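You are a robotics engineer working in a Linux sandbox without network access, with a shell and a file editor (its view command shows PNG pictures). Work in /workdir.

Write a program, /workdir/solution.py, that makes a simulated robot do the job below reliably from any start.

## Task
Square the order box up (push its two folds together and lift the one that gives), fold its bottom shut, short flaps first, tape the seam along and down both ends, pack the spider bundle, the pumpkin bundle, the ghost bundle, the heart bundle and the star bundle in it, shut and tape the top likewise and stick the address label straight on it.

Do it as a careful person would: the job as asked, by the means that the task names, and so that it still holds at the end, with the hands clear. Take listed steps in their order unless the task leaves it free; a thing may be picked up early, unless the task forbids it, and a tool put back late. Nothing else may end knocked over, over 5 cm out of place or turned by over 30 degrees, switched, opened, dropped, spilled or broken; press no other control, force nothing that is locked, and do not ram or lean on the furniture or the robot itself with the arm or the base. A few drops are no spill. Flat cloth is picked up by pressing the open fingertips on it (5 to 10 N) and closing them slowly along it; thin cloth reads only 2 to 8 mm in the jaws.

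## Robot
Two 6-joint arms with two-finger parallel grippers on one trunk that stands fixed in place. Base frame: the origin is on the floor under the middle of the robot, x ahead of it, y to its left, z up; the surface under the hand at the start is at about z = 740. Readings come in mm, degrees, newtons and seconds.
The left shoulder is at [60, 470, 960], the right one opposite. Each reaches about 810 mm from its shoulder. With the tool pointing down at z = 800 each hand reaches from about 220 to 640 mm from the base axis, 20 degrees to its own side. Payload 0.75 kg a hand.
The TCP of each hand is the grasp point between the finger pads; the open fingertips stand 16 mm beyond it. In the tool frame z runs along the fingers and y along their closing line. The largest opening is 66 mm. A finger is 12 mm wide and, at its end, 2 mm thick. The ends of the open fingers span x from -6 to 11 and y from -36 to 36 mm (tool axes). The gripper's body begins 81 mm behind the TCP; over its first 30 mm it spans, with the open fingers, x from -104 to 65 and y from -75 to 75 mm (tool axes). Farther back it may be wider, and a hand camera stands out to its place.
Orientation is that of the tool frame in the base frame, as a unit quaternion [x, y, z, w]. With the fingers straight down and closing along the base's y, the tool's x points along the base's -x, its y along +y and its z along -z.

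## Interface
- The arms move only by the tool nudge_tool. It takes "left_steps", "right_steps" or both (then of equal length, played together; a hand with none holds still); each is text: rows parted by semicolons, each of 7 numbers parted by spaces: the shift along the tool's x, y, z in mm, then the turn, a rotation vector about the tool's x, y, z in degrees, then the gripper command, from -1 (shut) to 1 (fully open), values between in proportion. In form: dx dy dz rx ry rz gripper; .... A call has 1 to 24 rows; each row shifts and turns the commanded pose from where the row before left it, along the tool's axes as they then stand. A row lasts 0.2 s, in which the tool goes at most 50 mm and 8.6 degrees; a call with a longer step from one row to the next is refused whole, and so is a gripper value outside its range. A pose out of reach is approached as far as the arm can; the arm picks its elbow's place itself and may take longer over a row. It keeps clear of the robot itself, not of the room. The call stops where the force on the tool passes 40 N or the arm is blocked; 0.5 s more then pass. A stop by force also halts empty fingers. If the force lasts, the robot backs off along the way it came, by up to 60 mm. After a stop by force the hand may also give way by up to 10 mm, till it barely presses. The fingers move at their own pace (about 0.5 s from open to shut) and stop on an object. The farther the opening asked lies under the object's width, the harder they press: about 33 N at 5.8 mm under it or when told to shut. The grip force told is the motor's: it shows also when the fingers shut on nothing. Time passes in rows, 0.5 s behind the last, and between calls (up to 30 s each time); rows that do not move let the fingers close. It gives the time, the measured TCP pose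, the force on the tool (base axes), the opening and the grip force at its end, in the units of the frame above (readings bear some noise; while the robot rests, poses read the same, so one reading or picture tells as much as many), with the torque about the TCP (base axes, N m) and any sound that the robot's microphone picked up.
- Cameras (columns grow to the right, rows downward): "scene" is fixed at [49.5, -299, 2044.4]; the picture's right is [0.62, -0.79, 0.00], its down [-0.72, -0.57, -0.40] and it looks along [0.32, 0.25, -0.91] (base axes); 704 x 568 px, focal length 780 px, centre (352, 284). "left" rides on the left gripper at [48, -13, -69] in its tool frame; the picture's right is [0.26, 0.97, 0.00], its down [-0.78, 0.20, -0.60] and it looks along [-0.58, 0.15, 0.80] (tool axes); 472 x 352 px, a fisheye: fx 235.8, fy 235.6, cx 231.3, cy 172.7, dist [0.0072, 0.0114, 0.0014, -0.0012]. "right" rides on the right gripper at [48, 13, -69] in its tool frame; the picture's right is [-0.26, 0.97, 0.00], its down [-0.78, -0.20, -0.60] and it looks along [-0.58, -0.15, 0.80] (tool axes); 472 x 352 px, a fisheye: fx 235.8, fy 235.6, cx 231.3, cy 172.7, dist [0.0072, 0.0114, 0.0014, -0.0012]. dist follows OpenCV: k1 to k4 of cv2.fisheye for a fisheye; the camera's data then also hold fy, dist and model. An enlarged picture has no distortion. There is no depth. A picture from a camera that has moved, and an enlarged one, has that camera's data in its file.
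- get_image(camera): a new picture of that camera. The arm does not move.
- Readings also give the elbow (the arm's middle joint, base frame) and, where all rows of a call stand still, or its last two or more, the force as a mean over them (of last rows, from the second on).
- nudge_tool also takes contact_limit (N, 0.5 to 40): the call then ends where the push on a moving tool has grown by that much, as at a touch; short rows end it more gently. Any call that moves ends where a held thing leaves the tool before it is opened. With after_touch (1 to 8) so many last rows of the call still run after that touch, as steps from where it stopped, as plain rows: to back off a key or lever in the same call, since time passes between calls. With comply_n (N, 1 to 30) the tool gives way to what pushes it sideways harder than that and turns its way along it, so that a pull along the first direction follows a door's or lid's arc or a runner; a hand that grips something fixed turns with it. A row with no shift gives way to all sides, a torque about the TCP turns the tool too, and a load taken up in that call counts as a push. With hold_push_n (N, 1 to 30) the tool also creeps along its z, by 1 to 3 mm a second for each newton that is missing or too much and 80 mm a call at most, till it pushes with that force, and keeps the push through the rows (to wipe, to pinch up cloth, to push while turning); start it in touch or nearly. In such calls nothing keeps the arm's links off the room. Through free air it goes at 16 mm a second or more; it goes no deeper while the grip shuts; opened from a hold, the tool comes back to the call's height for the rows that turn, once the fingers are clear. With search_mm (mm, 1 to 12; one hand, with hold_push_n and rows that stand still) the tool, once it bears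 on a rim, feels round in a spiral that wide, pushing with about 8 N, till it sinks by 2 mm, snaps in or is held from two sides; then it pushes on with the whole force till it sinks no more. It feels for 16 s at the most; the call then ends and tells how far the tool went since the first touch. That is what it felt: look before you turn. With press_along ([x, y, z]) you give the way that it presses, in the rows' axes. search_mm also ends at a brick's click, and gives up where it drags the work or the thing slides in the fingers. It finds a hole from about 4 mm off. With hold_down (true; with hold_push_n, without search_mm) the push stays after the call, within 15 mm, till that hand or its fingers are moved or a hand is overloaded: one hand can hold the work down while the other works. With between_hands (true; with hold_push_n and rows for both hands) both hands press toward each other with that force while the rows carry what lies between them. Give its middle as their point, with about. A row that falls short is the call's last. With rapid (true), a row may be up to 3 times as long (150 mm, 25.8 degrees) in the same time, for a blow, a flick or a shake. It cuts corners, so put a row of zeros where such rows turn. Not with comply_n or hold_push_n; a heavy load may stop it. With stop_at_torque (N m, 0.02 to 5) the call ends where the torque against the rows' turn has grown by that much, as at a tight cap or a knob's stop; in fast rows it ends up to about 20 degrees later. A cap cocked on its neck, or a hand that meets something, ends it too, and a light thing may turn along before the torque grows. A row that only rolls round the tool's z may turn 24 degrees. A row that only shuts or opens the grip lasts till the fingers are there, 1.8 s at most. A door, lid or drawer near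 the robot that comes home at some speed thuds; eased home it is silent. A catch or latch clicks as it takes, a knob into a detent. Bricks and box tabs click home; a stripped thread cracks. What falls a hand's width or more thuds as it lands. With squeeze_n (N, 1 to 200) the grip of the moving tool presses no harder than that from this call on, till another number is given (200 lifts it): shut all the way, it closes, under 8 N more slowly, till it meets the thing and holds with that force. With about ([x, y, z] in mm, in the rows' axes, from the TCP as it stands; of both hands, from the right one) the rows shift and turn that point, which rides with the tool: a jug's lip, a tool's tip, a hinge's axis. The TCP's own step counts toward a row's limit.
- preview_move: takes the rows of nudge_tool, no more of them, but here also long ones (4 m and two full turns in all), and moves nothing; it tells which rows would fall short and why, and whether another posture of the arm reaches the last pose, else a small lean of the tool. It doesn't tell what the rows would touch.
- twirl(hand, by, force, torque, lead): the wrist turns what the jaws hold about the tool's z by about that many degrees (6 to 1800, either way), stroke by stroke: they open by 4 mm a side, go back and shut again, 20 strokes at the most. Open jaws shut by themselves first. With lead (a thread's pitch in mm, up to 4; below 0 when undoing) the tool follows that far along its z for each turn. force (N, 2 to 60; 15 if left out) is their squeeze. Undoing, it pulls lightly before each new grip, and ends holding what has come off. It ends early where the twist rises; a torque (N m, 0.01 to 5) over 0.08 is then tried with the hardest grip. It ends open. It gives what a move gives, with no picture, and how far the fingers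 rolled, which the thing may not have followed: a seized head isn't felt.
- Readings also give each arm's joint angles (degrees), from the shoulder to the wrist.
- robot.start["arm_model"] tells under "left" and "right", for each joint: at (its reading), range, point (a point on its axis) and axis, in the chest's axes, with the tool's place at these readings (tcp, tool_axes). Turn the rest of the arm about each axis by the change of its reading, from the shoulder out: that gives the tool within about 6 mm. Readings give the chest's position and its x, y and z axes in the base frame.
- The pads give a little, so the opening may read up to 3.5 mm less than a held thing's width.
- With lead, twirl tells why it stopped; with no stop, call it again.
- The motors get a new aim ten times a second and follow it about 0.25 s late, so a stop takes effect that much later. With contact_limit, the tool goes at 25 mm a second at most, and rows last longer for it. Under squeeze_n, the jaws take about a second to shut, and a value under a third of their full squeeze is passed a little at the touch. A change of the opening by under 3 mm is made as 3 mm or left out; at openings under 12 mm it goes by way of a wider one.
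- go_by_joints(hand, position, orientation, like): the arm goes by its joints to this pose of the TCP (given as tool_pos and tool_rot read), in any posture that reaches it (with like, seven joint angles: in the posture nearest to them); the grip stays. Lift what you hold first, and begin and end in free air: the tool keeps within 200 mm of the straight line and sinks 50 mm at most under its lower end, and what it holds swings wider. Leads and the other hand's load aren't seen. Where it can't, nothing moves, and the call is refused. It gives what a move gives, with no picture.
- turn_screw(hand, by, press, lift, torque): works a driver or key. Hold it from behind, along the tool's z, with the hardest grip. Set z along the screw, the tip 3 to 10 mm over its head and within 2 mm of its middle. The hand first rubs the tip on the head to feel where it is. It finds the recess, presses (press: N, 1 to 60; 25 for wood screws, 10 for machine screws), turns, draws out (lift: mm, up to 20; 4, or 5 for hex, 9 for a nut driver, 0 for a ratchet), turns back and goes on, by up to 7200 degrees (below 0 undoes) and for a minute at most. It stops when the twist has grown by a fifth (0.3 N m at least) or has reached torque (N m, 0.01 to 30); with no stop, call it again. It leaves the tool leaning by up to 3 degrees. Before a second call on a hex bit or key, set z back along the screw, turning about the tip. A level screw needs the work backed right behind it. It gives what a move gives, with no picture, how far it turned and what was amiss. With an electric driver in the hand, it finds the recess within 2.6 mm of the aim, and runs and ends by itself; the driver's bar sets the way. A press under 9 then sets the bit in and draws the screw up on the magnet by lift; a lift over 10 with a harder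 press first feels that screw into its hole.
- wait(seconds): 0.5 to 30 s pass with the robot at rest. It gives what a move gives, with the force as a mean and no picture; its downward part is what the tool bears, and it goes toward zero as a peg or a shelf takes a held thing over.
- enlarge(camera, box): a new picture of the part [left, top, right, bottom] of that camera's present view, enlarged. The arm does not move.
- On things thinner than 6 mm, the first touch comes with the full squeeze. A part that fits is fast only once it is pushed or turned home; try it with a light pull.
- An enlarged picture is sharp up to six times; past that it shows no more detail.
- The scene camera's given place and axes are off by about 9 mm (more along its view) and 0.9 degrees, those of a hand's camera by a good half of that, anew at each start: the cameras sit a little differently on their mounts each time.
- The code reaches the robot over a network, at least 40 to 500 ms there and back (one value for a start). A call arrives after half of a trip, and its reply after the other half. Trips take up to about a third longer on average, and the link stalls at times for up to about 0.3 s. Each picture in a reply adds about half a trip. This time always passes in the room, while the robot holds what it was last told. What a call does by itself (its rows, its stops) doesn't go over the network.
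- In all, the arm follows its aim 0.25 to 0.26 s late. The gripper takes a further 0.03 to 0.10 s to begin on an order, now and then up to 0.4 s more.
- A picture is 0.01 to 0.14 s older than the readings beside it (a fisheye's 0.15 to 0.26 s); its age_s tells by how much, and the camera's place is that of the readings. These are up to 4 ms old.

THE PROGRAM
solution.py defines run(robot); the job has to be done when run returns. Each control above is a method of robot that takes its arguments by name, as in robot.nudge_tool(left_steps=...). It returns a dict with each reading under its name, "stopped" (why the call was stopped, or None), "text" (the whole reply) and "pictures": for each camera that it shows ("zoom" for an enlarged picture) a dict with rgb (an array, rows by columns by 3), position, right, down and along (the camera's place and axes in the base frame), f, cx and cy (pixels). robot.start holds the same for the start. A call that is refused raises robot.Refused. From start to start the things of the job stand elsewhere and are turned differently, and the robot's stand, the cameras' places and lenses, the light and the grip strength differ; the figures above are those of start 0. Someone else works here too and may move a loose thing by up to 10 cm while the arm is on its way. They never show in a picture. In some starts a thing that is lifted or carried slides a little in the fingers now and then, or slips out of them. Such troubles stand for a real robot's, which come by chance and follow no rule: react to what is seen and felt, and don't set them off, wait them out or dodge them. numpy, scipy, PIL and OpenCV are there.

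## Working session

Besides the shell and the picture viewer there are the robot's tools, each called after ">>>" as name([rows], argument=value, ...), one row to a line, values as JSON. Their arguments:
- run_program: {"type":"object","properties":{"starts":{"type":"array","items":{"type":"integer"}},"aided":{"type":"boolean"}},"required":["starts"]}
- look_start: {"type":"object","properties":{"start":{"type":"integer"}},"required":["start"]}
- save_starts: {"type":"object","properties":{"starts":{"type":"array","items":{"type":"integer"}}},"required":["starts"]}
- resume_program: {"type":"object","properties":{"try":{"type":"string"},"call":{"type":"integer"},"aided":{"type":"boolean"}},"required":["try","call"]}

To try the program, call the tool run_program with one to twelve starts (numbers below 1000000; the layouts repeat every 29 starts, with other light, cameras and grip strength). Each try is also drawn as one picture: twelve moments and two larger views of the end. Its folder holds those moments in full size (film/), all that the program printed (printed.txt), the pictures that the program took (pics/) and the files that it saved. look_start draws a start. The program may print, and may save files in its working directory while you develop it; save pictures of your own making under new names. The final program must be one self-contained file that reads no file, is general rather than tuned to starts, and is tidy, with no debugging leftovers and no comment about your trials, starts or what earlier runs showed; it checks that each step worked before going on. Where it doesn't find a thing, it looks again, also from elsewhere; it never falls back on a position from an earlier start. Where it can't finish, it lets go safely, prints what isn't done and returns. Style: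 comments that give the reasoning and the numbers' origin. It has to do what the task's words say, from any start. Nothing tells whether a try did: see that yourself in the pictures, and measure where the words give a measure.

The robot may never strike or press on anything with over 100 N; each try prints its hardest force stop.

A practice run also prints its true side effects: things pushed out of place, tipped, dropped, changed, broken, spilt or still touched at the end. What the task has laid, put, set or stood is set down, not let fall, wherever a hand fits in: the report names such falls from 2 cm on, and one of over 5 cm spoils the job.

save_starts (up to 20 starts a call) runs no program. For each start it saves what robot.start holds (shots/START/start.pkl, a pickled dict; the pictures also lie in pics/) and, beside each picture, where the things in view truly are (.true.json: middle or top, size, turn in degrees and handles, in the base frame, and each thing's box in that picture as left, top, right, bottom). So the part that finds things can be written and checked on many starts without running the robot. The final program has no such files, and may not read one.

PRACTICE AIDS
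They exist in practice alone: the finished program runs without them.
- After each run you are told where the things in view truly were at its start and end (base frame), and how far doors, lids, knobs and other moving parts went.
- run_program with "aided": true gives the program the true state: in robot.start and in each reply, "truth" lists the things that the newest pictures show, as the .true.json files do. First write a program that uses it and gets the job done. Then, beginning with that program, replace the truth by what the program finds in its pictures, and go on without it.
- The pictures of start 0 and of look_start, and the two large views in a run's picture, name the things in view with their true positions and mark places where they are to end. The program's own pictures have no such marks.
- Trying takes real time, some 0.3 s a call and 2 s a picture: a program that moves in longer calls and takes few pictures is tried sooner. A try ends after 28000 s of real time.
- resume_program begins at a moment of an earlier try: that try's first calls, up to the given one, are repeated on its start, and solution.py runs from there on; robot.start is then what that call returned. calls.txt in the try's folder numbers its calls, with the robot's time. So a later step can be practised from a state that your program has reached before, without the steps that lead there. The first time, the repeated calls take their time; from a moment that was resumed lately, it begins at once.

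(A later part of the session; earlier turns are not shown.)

```bash
cd /workdir; ls; wc -l src/*; cat dev/s.py; cat build.sh; cat dev/hooks.py
```

```text
__pycache__
build.sh
dev
lg
lr
ls1
mock
mont.py
pc
pics
rl
runs
shots
solution.py
src
src_070
src_073
src_074
src_075
src_076
src_077
src_078
start0
v
   219 src/1_base.py
   438 src/2_vision.py
   301 src/3_motion.py
   152 src/4_things.py
   250 src/5_poses.py
   164 src/6_look.py
   217 src/7_plan.py
   868 src/8_job.py
  2609 total
DEV['times']=3
#!/bin/sh
# ./build.sh [extra dev files]: src + dev hooks -> solution.py ;  ./build.sh final: src alone
cd /workdir
if [ "$1" = final ]; then cat src/*.py > solution.py; else cat src/*.py dev/hooks.py "$@" > solution.py; fi
python3 -m py_compile solution.py


# ================================================================ development hooks
import re, pickle, glob, os, time, io, traceback
np.set_printoptions(precision=1, suppress=True, linewidth=220)
DEV = dict(stop=None, extra=None, overlay=False)
_G = globals()
class _P(pickle.Pickler):
    def persistent_id(s, o): return o.__name__ if isinstance(o, type) and _G.get(o.__name__) is o and o.__module__ == Pose.__module__ else None
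class _U(pickle.Unpickler):
    def persistent_load(s, n): return _G[n]
def dump(o, f):
    with open(f, 'wb') as h: _P(h).dump(o)
def undump(f): return _U(open(f, 'rb')).load()
def log(*a):
    with open('log.txt', 'a') as f: print(Spy.n, *a, file=f)
def say(*a):
    log(*a)
    if re.search('FAILED|resumed', str(a)): print(Spy.n, *a)
class Spy:
    n = 0; truth = {}; last = None
    def __init__(s, robot):
        s.robot, s.start, s.Refused = robot, robot.start, robot.Refused
        s.take(robot.start)
    def take(s, r):
        if r.get('truth'): Spy.truth = {t['name']: t for t in r['truth']}
        Spy.last = r
    def __getattr__(s, name):
        def call(**kw):
            r = getattr(s.robot, name)(**kw); Spy.n += 1; s.take(r)
            for line in r['text'].split('\n'):
                if re.search(r'heard|short|stopped:|blocked|reach', line) and not line.startswith('stops so'): log('  !!', line[:200])
            if r['stopped']: log('  STOP', r['stopped'][:150])
            return r
        return call
def true_box():
    T = Spy.truth; A, B = [], []
    ang = ' '.join('%s=%.0f' % (''.join(w[0] for w in n.split()[2:3 if 'wall' in n else 4]), t['now']) for n, t in sorted(T.items()) if n.startswith('order box') and 'now' in t)
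    if 'order box' not in T: return ang
    t = T['order box']
    return 'front %s yaw %s tilt %s %s' % (np.array(t['centre']), t['yaw'], t['tilt'], ang)
def overlay(view, solids, name):
    im = np.clip(view.rgb, 0, 255).astype(np.uint8); im[view.free < 1, 2] //= 2
    line = outline_of(solids, view, view.eye, 5)
    for p in line.pixel: cv2.circle(im, tuple(p.round().astype(int)), 1, (0, 255, 0), -1)
    cv2.imwrite(name, im[..., ::-1])
_fit_box = fit_box
def fit_box(rig, box, views, *a, **kw):
    f = _fit_box(rig, box, views, *a, **kw); place = rig.x[42:]
    log('  fit', '+'.join(v.camera[0] for v in views), 'ok ' if f.good else 'BAD', f.points, '%.2f s%.0f' % (f.share, f.surprise), place, 'shear %.0f' % box.shear, box.flaps.round(),
        '| wall', box.panels(place).middle[0], '| true', true_box())
    for v in views: overlay(v, box.panels(place), 'fit_%03d_%s.jpg' % (Spy.n, v.camera[0]))
    return f
_play = Motion.play
def play(self, paths, touching):
    try: _play(self, paths, touching)
    finally:
        fr = [f.name for f in traceback.extract_stack() if f.name not in ('go', 'play', 'run', '<module>', 'g', 'travel', 'to')][-2:]
        log('/'.join(fr), ' | '.join('%s %s err %s F %s w %.0f q %s' % (h[0], a.pose.p.round().astype(int), a.pose.p - a.aim.p, a.force.round().astype(int), a.width, a.q.round().astype(int)) for h, a in self.arm.items() if h in paths))
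Motion.play = play
def save(job, k):
    r = job.call('wait', seconds=0.5) if 'left_tool_pos' not in Spy.last else Spy.last
    dump(({n: v for n, v in vars(job).items() if n != 'robot'}, k, Spy.n, r['right_tool_pos']), 'state_%d_%.1f.pkl' % (Spy.n, r['time']))
def run(robot):
    spy, k = Spy(robot), 0
    if robot.start.get('time', 1) > 0.01:
        fs = [f for f in glob.glob('/workdir/runs/*/state_[0-9]*_*.[0-9].pkl') if abs(float(f.split('_')[-1][:-4]) - robot.start['time']) < 6]
        f = min(sorted(fs, reverse=True), key=lambda f: norm(np.array(undump(f)[3]) - robot.start['right_tool_pos']) + abs(float(f.split('_')[-1][:-4]) - robot.start['time']))
        state, k, Spy.n, p = undump(f)
        print('mismatch', np.array(p) - robot.start['right_tool_pos'], robot.start['time'])
        job = Job.__new__(Job); vars(job).update(state, robot=spy); say('resumed', f); k = DEV.get('jump', {}).get(k, k); vars(job).pop('views', None)
    else:
        job = Job(spy)
    _G['JOB'] = job; marks = []; log('wall', time.strftime('%H:%M:%S'))
    if DEV.get('first'): DEV['first'](job)
    for k, (name, step) in list(enumerate(job.steps()))[k:]:
        log('=====', k, name); _G['STEP'] = k
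        try: step()
        except Exception as e:
            say('FAILED', name, repr(e), [(f.name, f.lineno) for f in traceback.extract_tb(e.__traceback__)][-4:]); break
        save(job, k + 1); marks.append('%d@%d' % (k + 1, Spy.n))
        if k == DEV['stop']: break
    else: marks.append('DONE')
    if DEV['extra']: DEV['extra'](job)
    log('wall', time.strftime('%H:%M:%S'), 'cpu %.0f' % time.process_time()); print(marks[-1] if marks else '')
def peek(camera='scene'):
    """truth only: a scene picture whose truth is logged"""
    if 'truth' in Spy.last:
        JOB.call('get_image', camera=camera); log('  peek', true_box())
def shot(view, solids):
    overlay(view, solids, 'fit_%03d_%s.jpg' % (Spy.n, view.camera[0]))
def true_thing(name):
    t = Spy.truth.get(name)
    return t and (t['centre'], t.get('handles'), t['yaw'], t['tilt'])
def true_roller(job):
    if 'truth' not in Spy.last: return ''
    JOB.call('get_image', camera='scene'); t = Spy.truth.get('red tape gun'); b = Spy.truth.get('order box')
    if not t or not b: return 'unseen'
    c, h = np.array(t['centre'], float), np.array(t['handles'][0], float)
    arm = job.arm['right']; T = arm.pose.R; d = T.T @ unit(c - h); swing = math.degrees(math.asin(np.clip(d[2] / 0.984, -1, 1))) - HANG
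    d0 = spin(1, -swing) @ HANGING.R @ heading(10.3); tw = yaw_of(d) - yaw_of(d0)
    r = h + T @ spin(2, tw) @ spin(1, -swing) @ HANGING.R @ ROLLER
    top = job.top; u = heading(b['yaw']); u = u * np.sign(u @ top.u); e = np.cross(Z, u); m = np.array(b['centre']); m = m + 76.75 * e * np.sign((top.c - m) @ e) + 48 * Z
    return 'tw %.1f/%.1f sw %.1f dw %.1f true %s boxoff %s' % (tw, job.twist, swing, arm.width - job.thickness, (r - m) @ np.column_stack([u, e, Z]), (m - top.c - 5.25 * Z) @ np.column_stack([u, e, Z]))
def shot_bundle(view, bundle, place, z):
    im = np.clip(view.rgb, 0, 255).astype(np.uint8); im[view.free < 1, 2] //= 2
    P = np.c_[bundle.outline, np.zeros(len(bundle.outline))] @ spin(2, place[2]).T + [*place[:2], z]
    cv2.polylines(im, [view.pixels(P).round().astype(np.int32)], True, (0, 255, 0), 1)
    cv2.imwrite('fit_%03d_%s.jpg' % (Spy.n, view.camera[0]), im[..., ::-1])
def true_in_box(job, name):
    t, b = Spy.truth.get(name), Spy.truth.get('order box')
    if not t or not b: return 'unseen'
    top = job.top; u = heading(b['yaw']); u = u * np.sign(u @ top.u); e = np.cross(Z, u); m = np.array(b['centre']); m = m + 76.75 * e * np.sign((top.c - m) @ e)
    d = np.array(t['centre']) - m
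    return 'u %.0f e %.0f z %s yaw %.0f tilt %s' % (d @ u, d @ e, t['foot_top_z'], t['yaw'] - yaw_of(u), t['tilt'])
def lean_log(hand, deg, pose):
    if deg > 3: log('  lean', hand, deg, pose.p.round())
def shot_all(views, solids):
    for view in views: shot(view, solids)
def _saving(name):
    f = getattr(Job, name)
    def g(self, *a, **k):
        log('--', name); r = f(self, *a, **k); save(self, STEP); log('-- saved', name); return r
    g.__name__ = name; setattr(Job, name, g)
for _n in ('lock_square', 'fold_short_flaps', 'slide_box', 'take_gun', 'carry_open_box'): _saving(_n)
_again = Job.again
def again(self, step, shapes=({},), times=3): return _again(self, step, shapes, min(times, DEV.get('times', 9)))
Job.again = again
```

```bash
cd /workdir; cat dev/mock.py; cat dev/mock_more.py
```

```text
"""kinematic dry run of the whole job on a layout: reach, leans, clearances"""
exec(open('/workdir/dev/lay.py').read())
import traceback
V=len(sys.argv)>1 and sys.argv[1]=='v'
def say(*a):
    if V: print(*a)
def log(*a):
    if V or a[0]=='  margin': print(STEP,where(),*a)
def peek(*a): pass
shot_=shot
true_thing=true_roller=true_in_box=true_box=shot_bundle=shot_all=lambda *a: ''
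notes={}
def where():
    return (['']+[f.name for f in traceback.extract_stack() if f.filename.endswith('8_job.py') and f.name not in ('to','again','attempt','<lambda>','roll','park','lay_down')])[-1]
def lean_log(hand,deg,pose):
    if deg>2: k=(STEP,where(),hand[0],'lean'); notes[k]=max(notes.get(k,0),deg)
def play(self,paths,touching):
    near=self.neighbours(); w=where()
    for rows in zip(*paths.values()):
        for hand,row in zip(paths,rows): a=self.arm[hand]; a.row=row; a.q=row.joints.copy(); a.width=max(row.aim.gap,{'take_gun':22,'hold_flaps':22}.get(w,45 if w in('take_bundle','stow') else 22 if a.load is not None else 3))
        self.rows+=1
        for hand in paths:
            a=self.arm[hand]; m,r=a.balls(); o,ro=self.arm['left' if hand=='right' else 'right'].balls()
            d=(norm(m[:,None]-o)-ro-r[:,None]).min()
            if d<0: k=(STEP,w,'arms'); notes[k]=min(notes.get(k,0),round(d))
            if d<-10 and V and w=="carry_open_box": D=norm(m[:,None]-o)-ro-r[:,None]; i,j=np.unravel_index(D.argmin(),D.shape); print("ARMS",hand,round(d),i,j,m[i],o[j],a.pose.p,self.arm["left" if hand=="right" else "right"].pose.p)
            if w in ('take_gun','put_gun_back','take_bundle','take_label'): n=Solids.of([PLATE,FAR_SIDE])
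            else: n=near
            if a.load is not None and hand=='right' and len(a.load)>1: n=Solids.of([PLATE,FAR_SIDE]).plus(at_place(BOARD.plus(BUNDLE_ZONE),self.board)).plus(at_place(FEEDER.plus(LABEL),self.label)) if w not in ('take_gun','put_gun_back') else n
            d=(n.distance(m[:-5])-r[:-5]).min()
            if d<-3: k=(STEP,w,hand[0],'near'); notes[k]=min(notes.get(k,0),round(d))
Motion.play=play
Motion.call=lambda self,name,**k: {}
Motion.view=lambda self,c,*a,**k: c
Motion.feel_down=lambda self,**p: self.go(**{h:q.moved(-2*Z) for h,q in p.items()})
Job.look=lambda self,*a,**k: True
Job.see_gun=lambda *a: True
refine=lambda views,solids,like,place: place
refine_label=lambda view,near,z: None if view=='scene' and z==LABEL_HEIGHT else near
refine_bundle=lambda view,bundle,near,z: near
exec(open('/workdir/dev/mock_more.py').read())
for st in map(int,sys.argv[1+V:]):
    shot=shot_; job=layout(st%29); shot=lambda *a: None; notes.clear(); job.rows=0; t=time.time()
    G=json.load(open('/workdir/dev/guns.json'))
    if str(st%29) in G: job.gun=np.array(G[str(st%29)],float)
    job.true_bundles=job.bundles; job.bundles={}
    job.rig.x[:36]=np.random.default_rng(st).normal(size=36)*(2*Rig.ARM_SPREAD)*0.8
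    STEP=0; job.park(*HANDS); out=''
    for STEP,(name,step) in list(enumerate(job.steps()))[1:]:
        try: step()
        except Trouble as e: out='FAILED %d %s %s %s'%(STEP,name,e,[f.name for f in traceback.extract_tb(e.__traceback__) if f.filename.endswith('8_job.py')][-2:]); break
    print(st,out,'rows',job.rows,'%.0fs'%(time.time()-t),' '.join('%s=%d'%('/'.join(map(str,k)),v) for k,v in notes.items()),flush=True)
def _loc(self):
    self.park(*HANDS)
    for b in self.unpacked: self.bundles[b]=self.true_bundles[b.name],BOARD_TOP+BUNDLE_HEIGHT
Job.locate_bundles=_loc
class _F: good=True
fit_box=lambda *a,**k: _F
Job.tape_at=lambda self,views,spots: np.full(len(spots),0.0 if STEP==5 else 1.0)
_open=Job.open_folds
def _of(self,*a):
    try: _open(self,*a)
    except Trouble as e:
        if 'did not give' not in str(e): raise
        self.box.shear=25; self.go(right=self.arm['right'].aim.moved(80*Z))
Job.open_folds=_of
Job.again=lambda self,step,*a,**k: step()
Job.find_box=lambda *a: None
def _bo(self): raise
Job.back_off=_bo
```

```bash
cd /workdir; cat src/8_job.py
```

```text
# ---------------------------------------------------------------- the job

def carried(pose, old, new):
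    """Where a pose gets to when what it belongs to slides from one place to another."""
    R = spin(2, new[2] - old[2])
    return pose.but(p=R @ (pose.p - level(old)) + level(new), R=R @ pose.R)


def with_flaps(*angles):
    return [{'flaps': np.array(four, float)} for four in angles]


SEAM = [(u, 1.5 * CARD) for u in range(-100, 101, 20)]
END_WALL = HALF_LONG + CARD


class Job(Planning):
    def __init__(self, robot):
        super().__init__(robot)
        self.stand = self.packing = self.spot = None        # where the flaps are folded, the box packed, bundles handed over
        self.grasp = HANGING                                # the gun's pose in the tool's axes
        self.twist = self.thickness = 0                     # its twist there, and the opening read without any
        self.drift, self.sunk = ZERO, 0                     # corrections to the roller's aim

    def steps(self):
        return [('find the things', self.survey),
                ('square the box up', self.square_up),
                ('stand it bottom up', lambda: self.again(self.stand_up, [{'lying': True}, {'lying': False}])),
                ('fold the bottom shut', self.fold_flaps),
                ('tape the bottom', self.tape_seam),
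                ('turn the box over', self.turn_over),
                *[(f'pack the {bundle.name} bundle', functools.partial(self.pack, bundle)) for bundle in BUNDLES],
                ('fold the top shut', self.fold_flaps),
                ('tape the top', self.tape_seam),
                ('stick the label on', self.stick_label)]

    # ------------------------------------------------------------ when something goes wrong

    def back_off(self):
        """Stop pushing, let go of the box, and draw the hands back and up. What they carry stays in them."""
        for hand in ('right', 'left'):
            arm = self.arm[hand]
            empty = arm.load is None
            pose = arm.pose.but(gap=min(arm.width + 20, OPEN) if empty and arm.width > 1.5 else 0)
            back = pose.moved(5 * Z - 20 * empty * pose.R[:, 2])
            above = back.moved(max(self.top.c[2] + 110 - (back.p + back.R @ arm.contact)[2], 0) * Z)
            for goal in (pose, back, above):
                with contextlib.suppress(Trouble):
                    self.go(mm=12, rest=3, touching=True, **{hand: goal})

    def again(self, step, shapes=({},), times=3):
        """Try a step until it works. After a failure the box is sought anew, in the shapes that it may now have."""
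        for _ in range(times - 1):
            try:
                return step()
            except Trouble as trouble:
                say(f'{trouble}; trying again', [f.name for f in traceback.extract_tb(trouble.__traceback__)][1:4])
                self.back_off()
                self.find_box(shapes)
        return step()

    def lay_down(self, hand, path, above=75, gap=OPEN):
        """Lower what the hand carries along a path, and let go of it."""
        arm, path = self.arm[hand], [pose.but(gap=0) for pose in path]
        self.to(**{hand: path[0].moved(above * Z)})
        self.settle(hand, mm=3)
        self.go(mm=12, touching=True, **{hand: path[0].moved(15 * Z)})
        self.go(mm=5, touching=True, **{hand: path})
        self.grip(**{hand: gap})
        arm.carry(None)
        self.go(mm=15, **{hand: arm.aim.moved(max(above, 90) * Z)})

    def give_up(self):
        """Put back what the hands carry, and take them out of the way."""
        self.back_off()
        for hand, arm in self.arm.items():
            with contextlib.suppress(Trouble):
                if arm.load is not None:
                    self.lay_down(hand, arm.way_back, 130)
                self.park(hand)

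    # ------------------------------------------------------------ squaring

    def square_up(self):
        self.stand = self.choose_stand(TABLE + 163.5)
        # The seam between the layers is some 8 mm over the table; other heights make up for the error of the feel.
        seams = itertools.cycle((7.3, 5.8, 8.8, 7.3, 4.8))

        def attempt():
            self.arm['right'].carry(None)
            if self.box.shear < 14:
                self.box.shear = FLAT
            if self.box.shear < 50:
                self.make_room()
            if self.box.shear < 76:
                self.arm['right'].carry(None, contact=OUTER_TIP)
                if self.box.shear < 14:
                    self.open_folds(next(seams))
                else:
                    self.catch_fold()
                self.bend_walls()

        self.again(attempt, [{'shear': shear} for shear in (FLAT, 25, 45, 65, 85)], times=8)
        self.arm['right'].carry(None)

    def make_room(self):
        """Slide the flat box under the fingertips. It may slip under them, so it can take several goes."""
        for _ in range(4):
            way = self.way_to_room(self.stand)
            if way is None:
                return
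            spots, shear = {hand: self.dragging(hand, way) for hand in HANDS}, self.box.shear

            def tips(place, shear, up, push=0):
                return {hand: on_flat_box(place, hand, *spot, shear).moved(up * Z).but(push=-push * Z) for hand, spot in spots.items()}

            self.to(**tips(way[0], shear, 85))
            self.see(*CAMERAS, moved=(6, 2), shear=shear / 8)
            if norm(self.place - way[0]) < 15:
                # Walls that have sprung up are pressed down along their arc, and let up the same way.
                arc = np.linspace(shear, 0, 4)
                self.go(mm=15, touching=True, **both([tips(way[0], angle, 15) for angle in arc]))
                self.go(mm=8, touching=True, **both([tips(place, 0, 0, 6) for place in way]))
                self.go(mm=15, **both([*(tips(way[-1], angle, 5) for angle in arc[::-1]), tips(way[-1], shear, 85)]))
                self.place = way[-1]
                self.see(*CAMERAS, moved=(40, 20), shear=shear / 4)

    def set_stop(self, *hands):
        """Feel for the table beside the folds with these hands, and give its height for each. The left tip is then
        set down at its fold as a stop: there it cannot ride up over the card."""
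        flat = self.flat
        self.go(**{hand: [at_fold(flat, hand, 15, up) for up in (80, 16)] for hand in hands})
        self.feel_down(**{hand: at_fold(flat, hand, 15, 7) for hand in hands})
        table = {hand: self.arm[hand].point[2] - TABLE for hand in hands}
        # A tip that is pressed on the table sticks there, so it is lifted for the way.
        self.go(mm=5, touching=True, **{hand: at_fold(flat, hand, 15, table[hand] + (3 if hand == 'left' else 12)) for hand in hands})
        stop = at_fold(flat, 'left', 0, table['left'])
        self.go(mm=3, touching=True, left=[stop.moved(2 * Z), stop.but(push=-5 * Z)])
        return table

    def open_folds(self, seam):
        """Push the folds together and lift the right one, by a tip that high over the table."""
        self.approach(lambda: {hand: at_fold(self.flat, hand, 15, 100) for hand in HANDS})
        left, right, flat, table = self.arm['left'], self.arm['right'], self.flat, self.set_stop(*HANDS)

        def tips(out, push, lift=0):
            """The table's friction bears some of the push for the left tip."""
            return {'left': at_fold(flat, 'left', max(out, 0), table['left']).but(push=0.75 * push * flat.u - 5 * Z),
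                    'right': at_fold(flat, 'right', out, table['right'] + seam + lift, push)}

        self.go(mm=4, right=tips(9, 0)['right'])
        self.settle('right')
        self.go(mm=3, touching=True, **tips(-3, 0))
        # The creases buckle under some 25 N. The readings are led to 32 N, since the robot stops at 40.
        push, spans = 10, []
        for lift in (0, 0, 0, 25):
            self.go(mm=3, touching=True, **tips(0, push, lift))
            spans.append(norm(right.point - left.point))
            push += min(0.6 * (32 - max(norm(right.force), norm(left.force))), 32 - push, 2 if lift else 10)
        peek()
        self.go(mm=5, touching=True, **tips(-6, 0.7 * push, 60))
        peek()
        # A box that opens is 8 mm shorter from fold to fold by now; one that tilts as a plate is not.
        shorter = spans[2] - norm(right.point - left.point)
        log('span', np.array(spans), shorter, table)
        self.box.shear = 28
        if shorter < 3 or not self.look('scene', moved=(25, 8), shear=8) or self.box.shear < 15:
            self.box.shear = FLAT
            self.go(mm=6, touching=True, **both([tips(0, 6, 4), tips(15, 0, 4)]))
            raise Trouble('the fold did not give')

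    def catch_fold(self):
        """Get the tip into the notch of walls that stand open already. They are soft, so the inner tip presses them
        down to a known height. At a lean of 3.5 degrees the outer one is then level with the notch."""
        self.approach(lambda: {'left': at_fold(self.flat, 'left', 15, 100),
                               'right': at_rising_fold(self.flat, self.box.shear, 3.5).moved(25 * self.flat.u + 70 * Z)}, shear=6)
        self.set_stop('left')
        flat, shear = self.flat, min(self.box.shear - 7, 50)
        self.go(mm=6, touching=True, right=[at_rising_fold(flat, angle, 3.5).moved(out * flat.u)
                                            for angle, out in ((self.box.shear + 5, 18), (shear, 14), (shear, 0))])
        self.go(deg=4, touching=True, right=[at_rising_fold(flat, shear, lean, -4 * flat.u) for lean in (3.5, 14)])
        self.box.shear = shear
        peek()

    def bend_walls(self):
        """Swing the walls up against the left tip, and on past square to where they meet, at 135 degrees.
        From there they spring back to about 84. Aimed at the stop, the push does not tip the box."""
        right, flat, stop = self.arm['right'], self.flat, self.arm['left'].pose
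        arc = [at_rising_fold(flat, shear, np.interp(shear, (30, 76), (18, 9))) for shear in np.linspace(self.box.shear, 76, 7)]
        self.go(mm=7, touching=True, left=[stop.but(push=5 * flat.u - 3 * Z)] * len(arc),
                right=[pose.but(push=5 * unit(stop.p - pose.p - pose.R @ OUTER_TIP)) for pose in arc])
        peek()
        # The stop has to make way for the left wall. From then on a push downward keeps the box from sliding.
        pinning = -15 * Z - 4 * flat.u
        self.go(mm=7, deg=4, touching=True, right=at_rising_fold(flat, 79, 7, pinning))
        peek()
        if abs(right.pose.p[2] - right.aim.p[2]) > 12:
            raise Trouble('the finger has slipped off the fold')
        home = unit(level(SHOULDER['left'] - stop.p))
        self.go(mm=12, touching=True, left=[stop.moved(up * Z - out * flat.u + back * home) for out, up, back in ((12, 10, 0), (45, 65, 5), (55, 130, 70))],
                right=[at_rising_fold(flat, shear, 6, pinning) for shear in (82, 88, 96)])
        self.box.shear = 96
        if self.look('left', 'scene', moved=(30, 6), shear=8) and self.box.shear < 85:
            raise Trouble('the box slides instead of bending')
        flat = self.flat
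        self.park('left')
        self.go(mm=7, touching=True, right=[at_rising_fold(flat, shear, 5, -down * Z - on * flat.u)
                                            for shear, down, on in ((105, 13, 2), (115, 10, 1), (125, 8, 0), (135, 8, 0))])
        peek()
        self.go(mm=8, touching=True, right=[at_rising_fold(flat, shear, 5) for shear in range(128, 87, -8)])
        # The outer tip may have wedged itself into the notch, so the inner one holds the box down while it is drawn out.
        inner, tilted = right.aim.p - right.aim.R @ OUTER_TIP, at_rising_fold(flat, 88, -14)
        self.go(deg=4, touching=True, right=tilted.but(p=inner + tilted.R @ OUTER_TIP, push=-3 * Z))
        peek()
        self.go(right=[right.aim.but(push=ZERO).moved(out * flat.u + up * Z) for out, up in ((0, 25), (50, 90))])
        self.box.shear = 84
        self.see('scene', 'right', moved=(40, 10), shear=8)
        if self.box.shear < 70:
            raise Trouble('the box does not stay square')

    def stand_up(self):
        """Take the tube by its upper near flap and stand it on its far flaps, at the place where it is to be shut."""
        if not self.box.lying:
            return
        slant, _ = self.flap_slant(self.place, self.stand)

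        def lying():
            return self.flat._replace(c=self.box.middle(self.place))

        def held(depth):
            return on_upper_flap(lying(), 0, depth, DIP, slant).moved(HALF_WIDE * cos(self.box.shear) * self.flat.u)

        self.approach(lambda: {'right': held(-35).moved(30 * Z).but(gap=54)})
        self.go(right=held(-15))
        self.go(mm=10, right=held(30))
        self.grip(right=0)
        if not 1 < self.arm['right'].width < 7:
            raise Trouble('the fingers have missed the flap')
        middle = np.r_[lying().c[:2], self.place[2]]
        path = [standing_up(middle, self.stand, slant, t).moved(HALF_WIDE * cos(self.box.shear) * heading(yaw))
                for t, yaw in np.linspace((0, middle[2]), (1, self.stand[2]), 10)]
        self.go(mm=12, deg=4, touching=True, right=path)
        self.go(mm=5, touching=True, right=path[-1].moved(-40 * Z))
        peek()
        self.box.lying, self.place = False, self.stand
        self.grip(right=54)
        self.go(mm=12, right=path[-1].moved(20 * Z - 8 * self.flat.e))
        self.see('scene', 'right', moved=(40, 15), shear=8, flaps=5)

    # ------------------------------------------------------------ folding

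    def fold_flaps(self):
        """Fold whichever flaps of the upper end still stand, the short ones first."""
        def attempt():
            if self.box.flaps[[1, 3]].max() < 10:
                if self.box.far_flaps:
                    self.carry_open_box(self.choose_stand(self.top.c[2]))
                else:
                    self.lock_square()
            if self.box.flaps[[1, 3]].min() < 55:
                self.fold_short_flaps()
            if self.box.flaps[[0, 2]].min() < 30:
                self.fold_long_flaps()

        self.again(attempt, with_flaps((0, 0, 0, 0), (0, 17, 0, -17), (0, 30, 0, 30), (0, 80, 0, 80), (18, 85, 18, 85), (45, 88, 45, 88)), 5)

    def lock_square(self):
        """A short flap that leans in by 16 degrees keeps the tube square, but only a square tube lets it in.
        So both are gripped, which squares it, and the right one is bent in while the left hand makes way."""
        self.approach(lambda: {hand: pose.but(gap=50) for hand, pose in astride_short_flaps(self.top, 12, 115).items()}, shear=3)
        top = self.top
        self.go(**astride_short_flaps(top, 8, 88))
        self.go(mm=12, **astride_short_flaps(top, 4, 50))
        self.pinch_short_flaps(*HANDS)
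        peek()
        if norm(self.place - self.stand) > 25:
            top = Site.of(self.stand, top.c[2])
            self.go(mm=8, deg=3, touching=True, **astride_short_flaps(top, 4, 54))
< truncated lines 279-581 >
...g')

    def turn_over(self):
        """Hold the box between both hands and roll it over in the air, where its flaps swing clear of all.
        Its outline is the same either way up; the tape tells which it is."""
        self.packing, self.spot = self.choose_packing()
        taped, upright = {'flaps': np.full(4, 90.0), 'far_flaps': 0}, {'flaps': np.zeros(4), 'far_flaps': 90}

        def bottom_up():
            vars(self.box).update(taped)
            lead = self.tape_at(self.box_views(*CAMERAS), SEAM)
            if (lead > 0.4).sum() < (lead < 0.4).sum():
                vars(self.box).update(upright)
            return not self.box.far_flaps

        def attempt():
            if self.box.far_flaps and not bottom_up():
                return
            new = self.choose_landing(self.packing)
            site, slope, _ = turning_over(self.place, new)[0]
            self.take_corners(site.c[2], slope, 10)
            path = turning_over(self.place, new)
            self.go(mm=12, deg=4, touching=True, **both([at_corners(*step, force=13) for step in path]))
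            peek()
            vars(self.box).update(upright)
            self.place = new
            self.leave_corners(*path[-1], 130)
            self.see(*CAMERAS, moved=(20, 8), flaps=4)
            if bottom_up():
                raise Trouble('the box has not turned over')

        self.again(attempt, [upright])

    def carry_open_box(self, new):
        """Lift it a little by its short flaps and set it down at the new place. From where one hand does not get
        to its flap, the other one drags it nearer first."""
        for _ in range(3):
            if apart(new, self.place) < 10:
                return
            hands = [hand for hand, pose in by_short_flaps(self.top, 60, False).items() if self.arm[hand].gets_to(pose)] or HANDS

            def at_flaps(up, bent=False, gap=None):
                return {hand: pose.but(gap=gap) for hand, pose in by_short_flaps(self.top, up, bent).items() if hand in hands}

            self.park(*set(HANDS) - set(hands))
            self.approach(lambda: at_flaps(60, gap=56))
            self.go(mm=12, **at_flaps(42))
            self.go(mm=10, touching=True, **at_flaps(0))
            old, poses = self.place, at_flaps(0, True, 0)
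            self.go(mm=4, touching=True, **poses)
            self.pinch_short_flaps(*hands)
            end, lift = (new, 14) if len(hands) == 2 else (np.r_[new[:2], old[2]], 2)
            path = [(place, lift) for place in np.linspace(old, end, 6)] + [(end, -1)]
            self.go(mm=10, deg=4, touching=True,
                    **{hand: [carried(pose, old, place).moved(up * Z) for place, up in path] for hand, pose in poses.items()})
            peek()
            self.place = end
            self.grip(**dict.fromkeys(hands, 56))
            for up in (5, 60):
                self.go(mm=12, touching=True, **at_flaps(up))
            self.see(*CAMERAS, moved=(15, 6) if len(hands) == 2 else (60, 30), flaps=6)

    # ------------------------------------------------------------ packing

    def pack(self, bundle):
        def attempt():
            for hand, arm in self.arm.items():
                # After a failure, a bundle that is still held goes back to where it was taken, for a fresh grip.
                if arm.load is not None and arm.width > 15:
                    self.lay_down(hand, arm.way_back)
                arm.carry(None)
            if apart(self.place, self.packing) > 14:
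                self.packing, self.spot = self.choose_packing(stay=True)
                self.carry_open_box(self.packing)
            if bundle not in self.bundles:
                self.locate_bundles()
            if bundle in self.unpacked:
                place, z = self.bundles.pop(bundle)
                if norm(place[:2] - self.spot[:2]) > 25 or abs(wrap(place[2] + bundle.closing - self.spot[2], 180)) > 20:
                    place = self.hand_over(bundle, place, z)
                self.stow(bundle, place)
                self.unpacked.remove(bundle)

        self.again(attempt, times=5)

    def locate_bundles(self):
        """Find those that are not packed yet. One that has slipped may lie anywhere on its way, or in the box already."""
        self.park(*HANDS)
        box, board, middle = self.box.panels(self.place), at_place(BOARD, self.board), (self.board + self.spot) / 2
        views = [self.view('scene', level(place) + (TABLE + 30) * Z) for place in (self.board, self.spot)]

        def find(views):
            found, least = find_bundles(views, self.unpacked, middle, BOARD_TOP + BUNDLE_HEIGHT, box)
            for bundle, place in found.items():
                # Whether it lies on the board or on the table tells the height of its top.
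                z = (BOARD_TOP if board.distance(level(place) + (TABLE + 5) * Z) < 10 else TABLE) + BUNDLE_HEIGHT
                found[bundle] = refine_bundle(views, bundle, place, z), z
                log('locate', bundle.name, found[bundle], true_thing(bundle.name + ' bundle'))
            return found, least * all(place is not None for place, _ in found.values())

        try:
            self.bundles = self.seek('next bundle', find, 0.43, 'left', level(middle) + TABLE * Z, views)
        except Trouble:
            if not self.in_box(self.unpacked[0]):
                raise
            del self.unpacked[0]

    def in_box(self, bundle):
        """Whether the right camera sees that bundle on the floor of the box."""
        floor = level(self.place) + (TABLE + 2 * CARD + BUNDLE_HEIGHT) * Z
        view = self.glance('right', floor, 290, steep=78)
        found, score = find_bundles([view], [bundle], floor, floor[2])
        log('in box', found, score)
        return score > 0.4 and norm(found[bundle][:2] - floor[:2]) < HALF_LONG

    def take_bundle(self, hand, bundle, place, z, grip):
        """grip gives the hand's pose for a place of the bundle, whose top is at z. The hand's own camera has the last word."""
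        arm = self.arm[hand]
        for _ in range(3):
            expected, pose = place, grip(place)
            self.to(**{hand: pose.moved(-80 * pose.R[:, 2])})
            view = self.view(hand)
            place = refine_bundle([view], bundle, expected, z)
            log('seen', bundle.name, place, true_thing(bundle.name + ' bundle'))
            if place is None:
                raise Trouble(f'the {bundle.name} bundle is not where it was')
            shot_bundle(view, bundle, place, z)
            if norm(place[:2] - expected[:2]) < 20:
                break
        pose = grip(place)
        self.go(mm=15, **{hand: pose.moved(-35 * pose.R[:, 2])})
        self.settle(hand, mm=2)
        self.go(mm=8, **{hand: pose})
        self.settle(hand, mm=3)
        if self.lag(hand) > 7:
            raise Trouble(f'a finger has landed on the {bundle.name} bundle')
        self.grip(**{hand: 0})
        # Their widths are 35 to 54 mm.
        if arm.width < 28:
            raise Trouble(f'the fingers have missed the {bundle.name} bundle')
        arm.carry(np.array([[0, 0, 3, 42.0]]), [pose])
        self.go(mm=15, **{hand: arm.aim.moved(70 * Z)})
        log('held', arm.width, true_thing(bundle.name + ' bundle'))
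        if arm.width < 28:
            raise Trouble(f'the {bundle.name} bundle has slipped out')

    def hand_over(self, bundle, place, z):
        """The left hand brings a bundle to the spot, leaning as far as its reach asks for. Gives its place there.
        So far out it is less exact than the right one, so it takes the bundle deeper."""
        things = Solids.of([PLATE]).plus(self.box.panels(self.place))

        def poses(place, flip, lean, tilt, turned):
            """Taking it from there, and leaving it."""
            depth = 19 - abs(tilt) / 5
            return (on_bundle(bundle, place, z, flip, lean, tilt=tilt, depth=depth),
                    on_bundle(bundle, self.spot + [0, 0, turned - bundle.closing], TABLE + BUNDLE_HEIGHT - 1, flip, lean, depth=depth))

        def worth(flip, lean, tilt, turned):
            """A tilt takes up some of the opening, which has only 11 mm to spare."""
            taking, leaving = poses(place, flip, lean, tilt, turned)
            ease = self.ease([('left', pose) for pose in (taking, taking.moved(70 * Z), leaving)], things)
            return min(ease, 9) - abs(tilt) / 5 - abs(lean - PACKING_LEAN) / 20

        way = max(itertools.product((0, 180), (0, 12, 23, 35, 45), range(-25, 26, 5), (0, 180)), key=lambda way: worth(*way))
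        log('how', way, worth(*way))
        self.take_bundle('left', bundle, place, z, lambda place: poses(place, *way)[0])
        self.lay_down('left', [poses(place, *way)[1]])
        return self.spot + [0, 0, way[-1] - bundle.closing]

    def stow(self, bundle, place):
        """The right hand takes it from the spot and sets it on the floor of the box. That arm then hides the box from
        the scene camera, and the bundle hides it from its own, so the left one watches."""
        arm, flip = self.arm['right'], 180 * (cos(place[2] + bundle.closing - self.spot[2]) < 0)
        self.to(left=watching(self.box.middle(self.place)))
        self.take_bundle('right', bundle, place, TABLE + BUNDLE_HEIGHT, lambda place: on_bundle(bundle, place, TABLE + BUNDLE_HEIGHT, flip))
        self.approach(lambda: {'right': in_slot(self.place, bundle, flip).moved(190 * Z)}, 'left')
        slot = in_slot(self.place, bundle, flip)
        for up in (160, 70):
            self.go(mm=15, right=slot.moved(up * Z))
            self.settle('right')
        self.go(mm=12, touching=True, right=slot.moved(15 * Z))
        self.go(mm=5, touching=True, right=slot)
        if arm.width < 28 or self.lag('right') > 14:
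            raise Trouble(f'the {bundle.name} bundle does not go in')
        self.grip(right=OPEN)
        arm.carry(None)
        self.go(mm=15, right=slot.moved(190 * Z).but(gap=OPEN))
        peek()
        log('stowed', true_in_box(self, bundle.name + ' bundle'))

    # ------------------------------------------------------------ the label

    def stick_label(self):
        self.again(lambda: self.slide_box(self.choose_labelling()))
        self.again(self.lay_label)
        self.again(self.rub_label)

    def take_label(self):
        """Pinch the end that overhangs the feeder, and peel the label off upward."""
        for _ in range(4):
            view = self.look_from('right', level(self.label) + LABEL_HEIGHT * Z, 210, steep=60)
            seen = refine_label(view, self.label, LABEL_HEIGHT)
            log('label', seen, true_thing('address label'))
            if seen is not None:
                break
            self.seek_label([view])
        else:
            raise Trouble('the label does not look as it should')
        self.label, label = seen, Site.of(seen, LABEL_HEIGHT)
        self.to(right=pinching(label, -70, 60, gap=30))
        self.go(mm=15, right=pinching(label, -65, 0, gap=30))
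        self.settle('right')
        self.go(mm=8, right=pinching(label, -36, 4, gap=30))
        self.grip(right=0)
        self.go(mm=6, touching=True, right=[pinching(label, u, up) for u, up in ((-32, 25), (-25, 55), (-25, 110))])
        peek()
        log('label', true_thing('address label'))
        self.arm['right'].carry(np.array([[0, 0, 40, 45.0]]), [pinching(label, -36, 8)])

    def see_label(self):
        """By how many degrees the label lies askew in the fingers; None if it does not show there.
        Its free end droops by 10 degrees."""
        tool = self.arm['right'].pose
        view = self.view('scene', tool.p, bare=True)

        def solids_at(x):
            return HELD_LABEL.placed(tool.p + x[:3], tool.R @ np.column_stack([Z, X, Y]) @ spin(2, x[3]) @ spin(1, 10 + x[4]))

        fit = max((fit_outline([view], solids_at, lambda x: [view.eye], paper_like, np.zeros(5), np.diag([5, 5, 3, 15, 3]) ** 2,
                               [0, 0, 0, askew, 0]) for askew in (0, -14, 14)), key=lambda fit: fit.share)
        shot(view, solids_at(fit.x))
        log('held label', fit.points, '%.2f' % fit.share, fit.x, true_thing('address label'))
        return fit.x[3] if fit.points > 15 and fit.share > 0.5 else None

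    def lay_label(self):
        """Its free end meets the box first. The left hand holds that down while the right one lets go."""
        if self.arm['right'].load is None:
            self.take_label()
        self.approach(lambda: {'right': pinching(label_site(self.top), -10, 110), 'left': on_label(label_site(self.top), 110, 0, 60)})
        label = label_site(self.top)
        self.go(mm=10, right=pinching(label, -14, 68))
        askew = self.see_label()
        if askew is None and refine_label(self.view('scene', level(self.label) + LABEL_HEIGHT * Z), self.label, LABEL_HEIGHT) is not None:
            self.arm['right'].carry(None)
            raise Trouble('the label has stayed on its feeder')

        def held(u, up, gap=0):
            return pinching(label, u, up, gap, askew or 0)

        self.go(mm=6, deg=3, touching=True, right=[held(-14, 68), held(-24, 42), held(-32, 22), held(-36, 8)])
        self.go(left=on_label(label, 15, 0, 15))
        self.go(mm=5, touching=True, left=[on_label(label, 15, 0), on_label(label, 15, 0, 0, 6)])
        self.go(rest=3, touching=True, right=held(-36, 9, 12))
        self.arm['right'].carry(None)
        with contextlib.suppress(Trouble):
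            self.go(mm=6, touching=True, right=[held(-60, 9, 12), held(-75, 25, 12)])
            self.go(mm=8, touching=True, left=on_label(label, 15, 0, 20))

    def rub_label(self):
        """Rub it on from the middle outward, and see that it lies straight."""
        label = label_site(self.top)
        self.park('right')
        self.to(left=on_label(label, 0, 0, 20))
        for e, u in itertools.product((0, -20, 20), (-44, 44)):
            self.go(mm=10, touching=True,
                    left=[on_label(label, 0, e, 6), on_label(label, 0, e, 0, 5), on_label(label, u, e, 0, 5), on_label(label, u, e, 8)])
        self.go(left=on_label(label, 60, 0, 70))
        self.park('left')
        views = self.box_views('scene')
        fit_box(self.rig, self.box, views, moved=(10, 4))
        label = label_site(self.top)
        seen = refine_label(views[0], np.r_[label.c[:2], yaw_of(label.u)], label.c[2])
        say('label', seen, self.place, true_thing('address label'), true_box())
        if seen is None or abs(wrap(seen[2] - self.place[2], 180)) > 6:
            raise Trouble('the label does not lie straight on the box')


def run(robot):
    job = Job(robot)
    steps = job.steps()
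    for k, (_, step) in enumerate(steps):
        try:
            step()
        except Trouble as trouble:
            print(f'Stopped, because {trouble}. Not done: {", ".join(name for name, _ in steps[k:])}.')
            job.give_up()
            return
    print('The box is packed, taped and labelled.')
```

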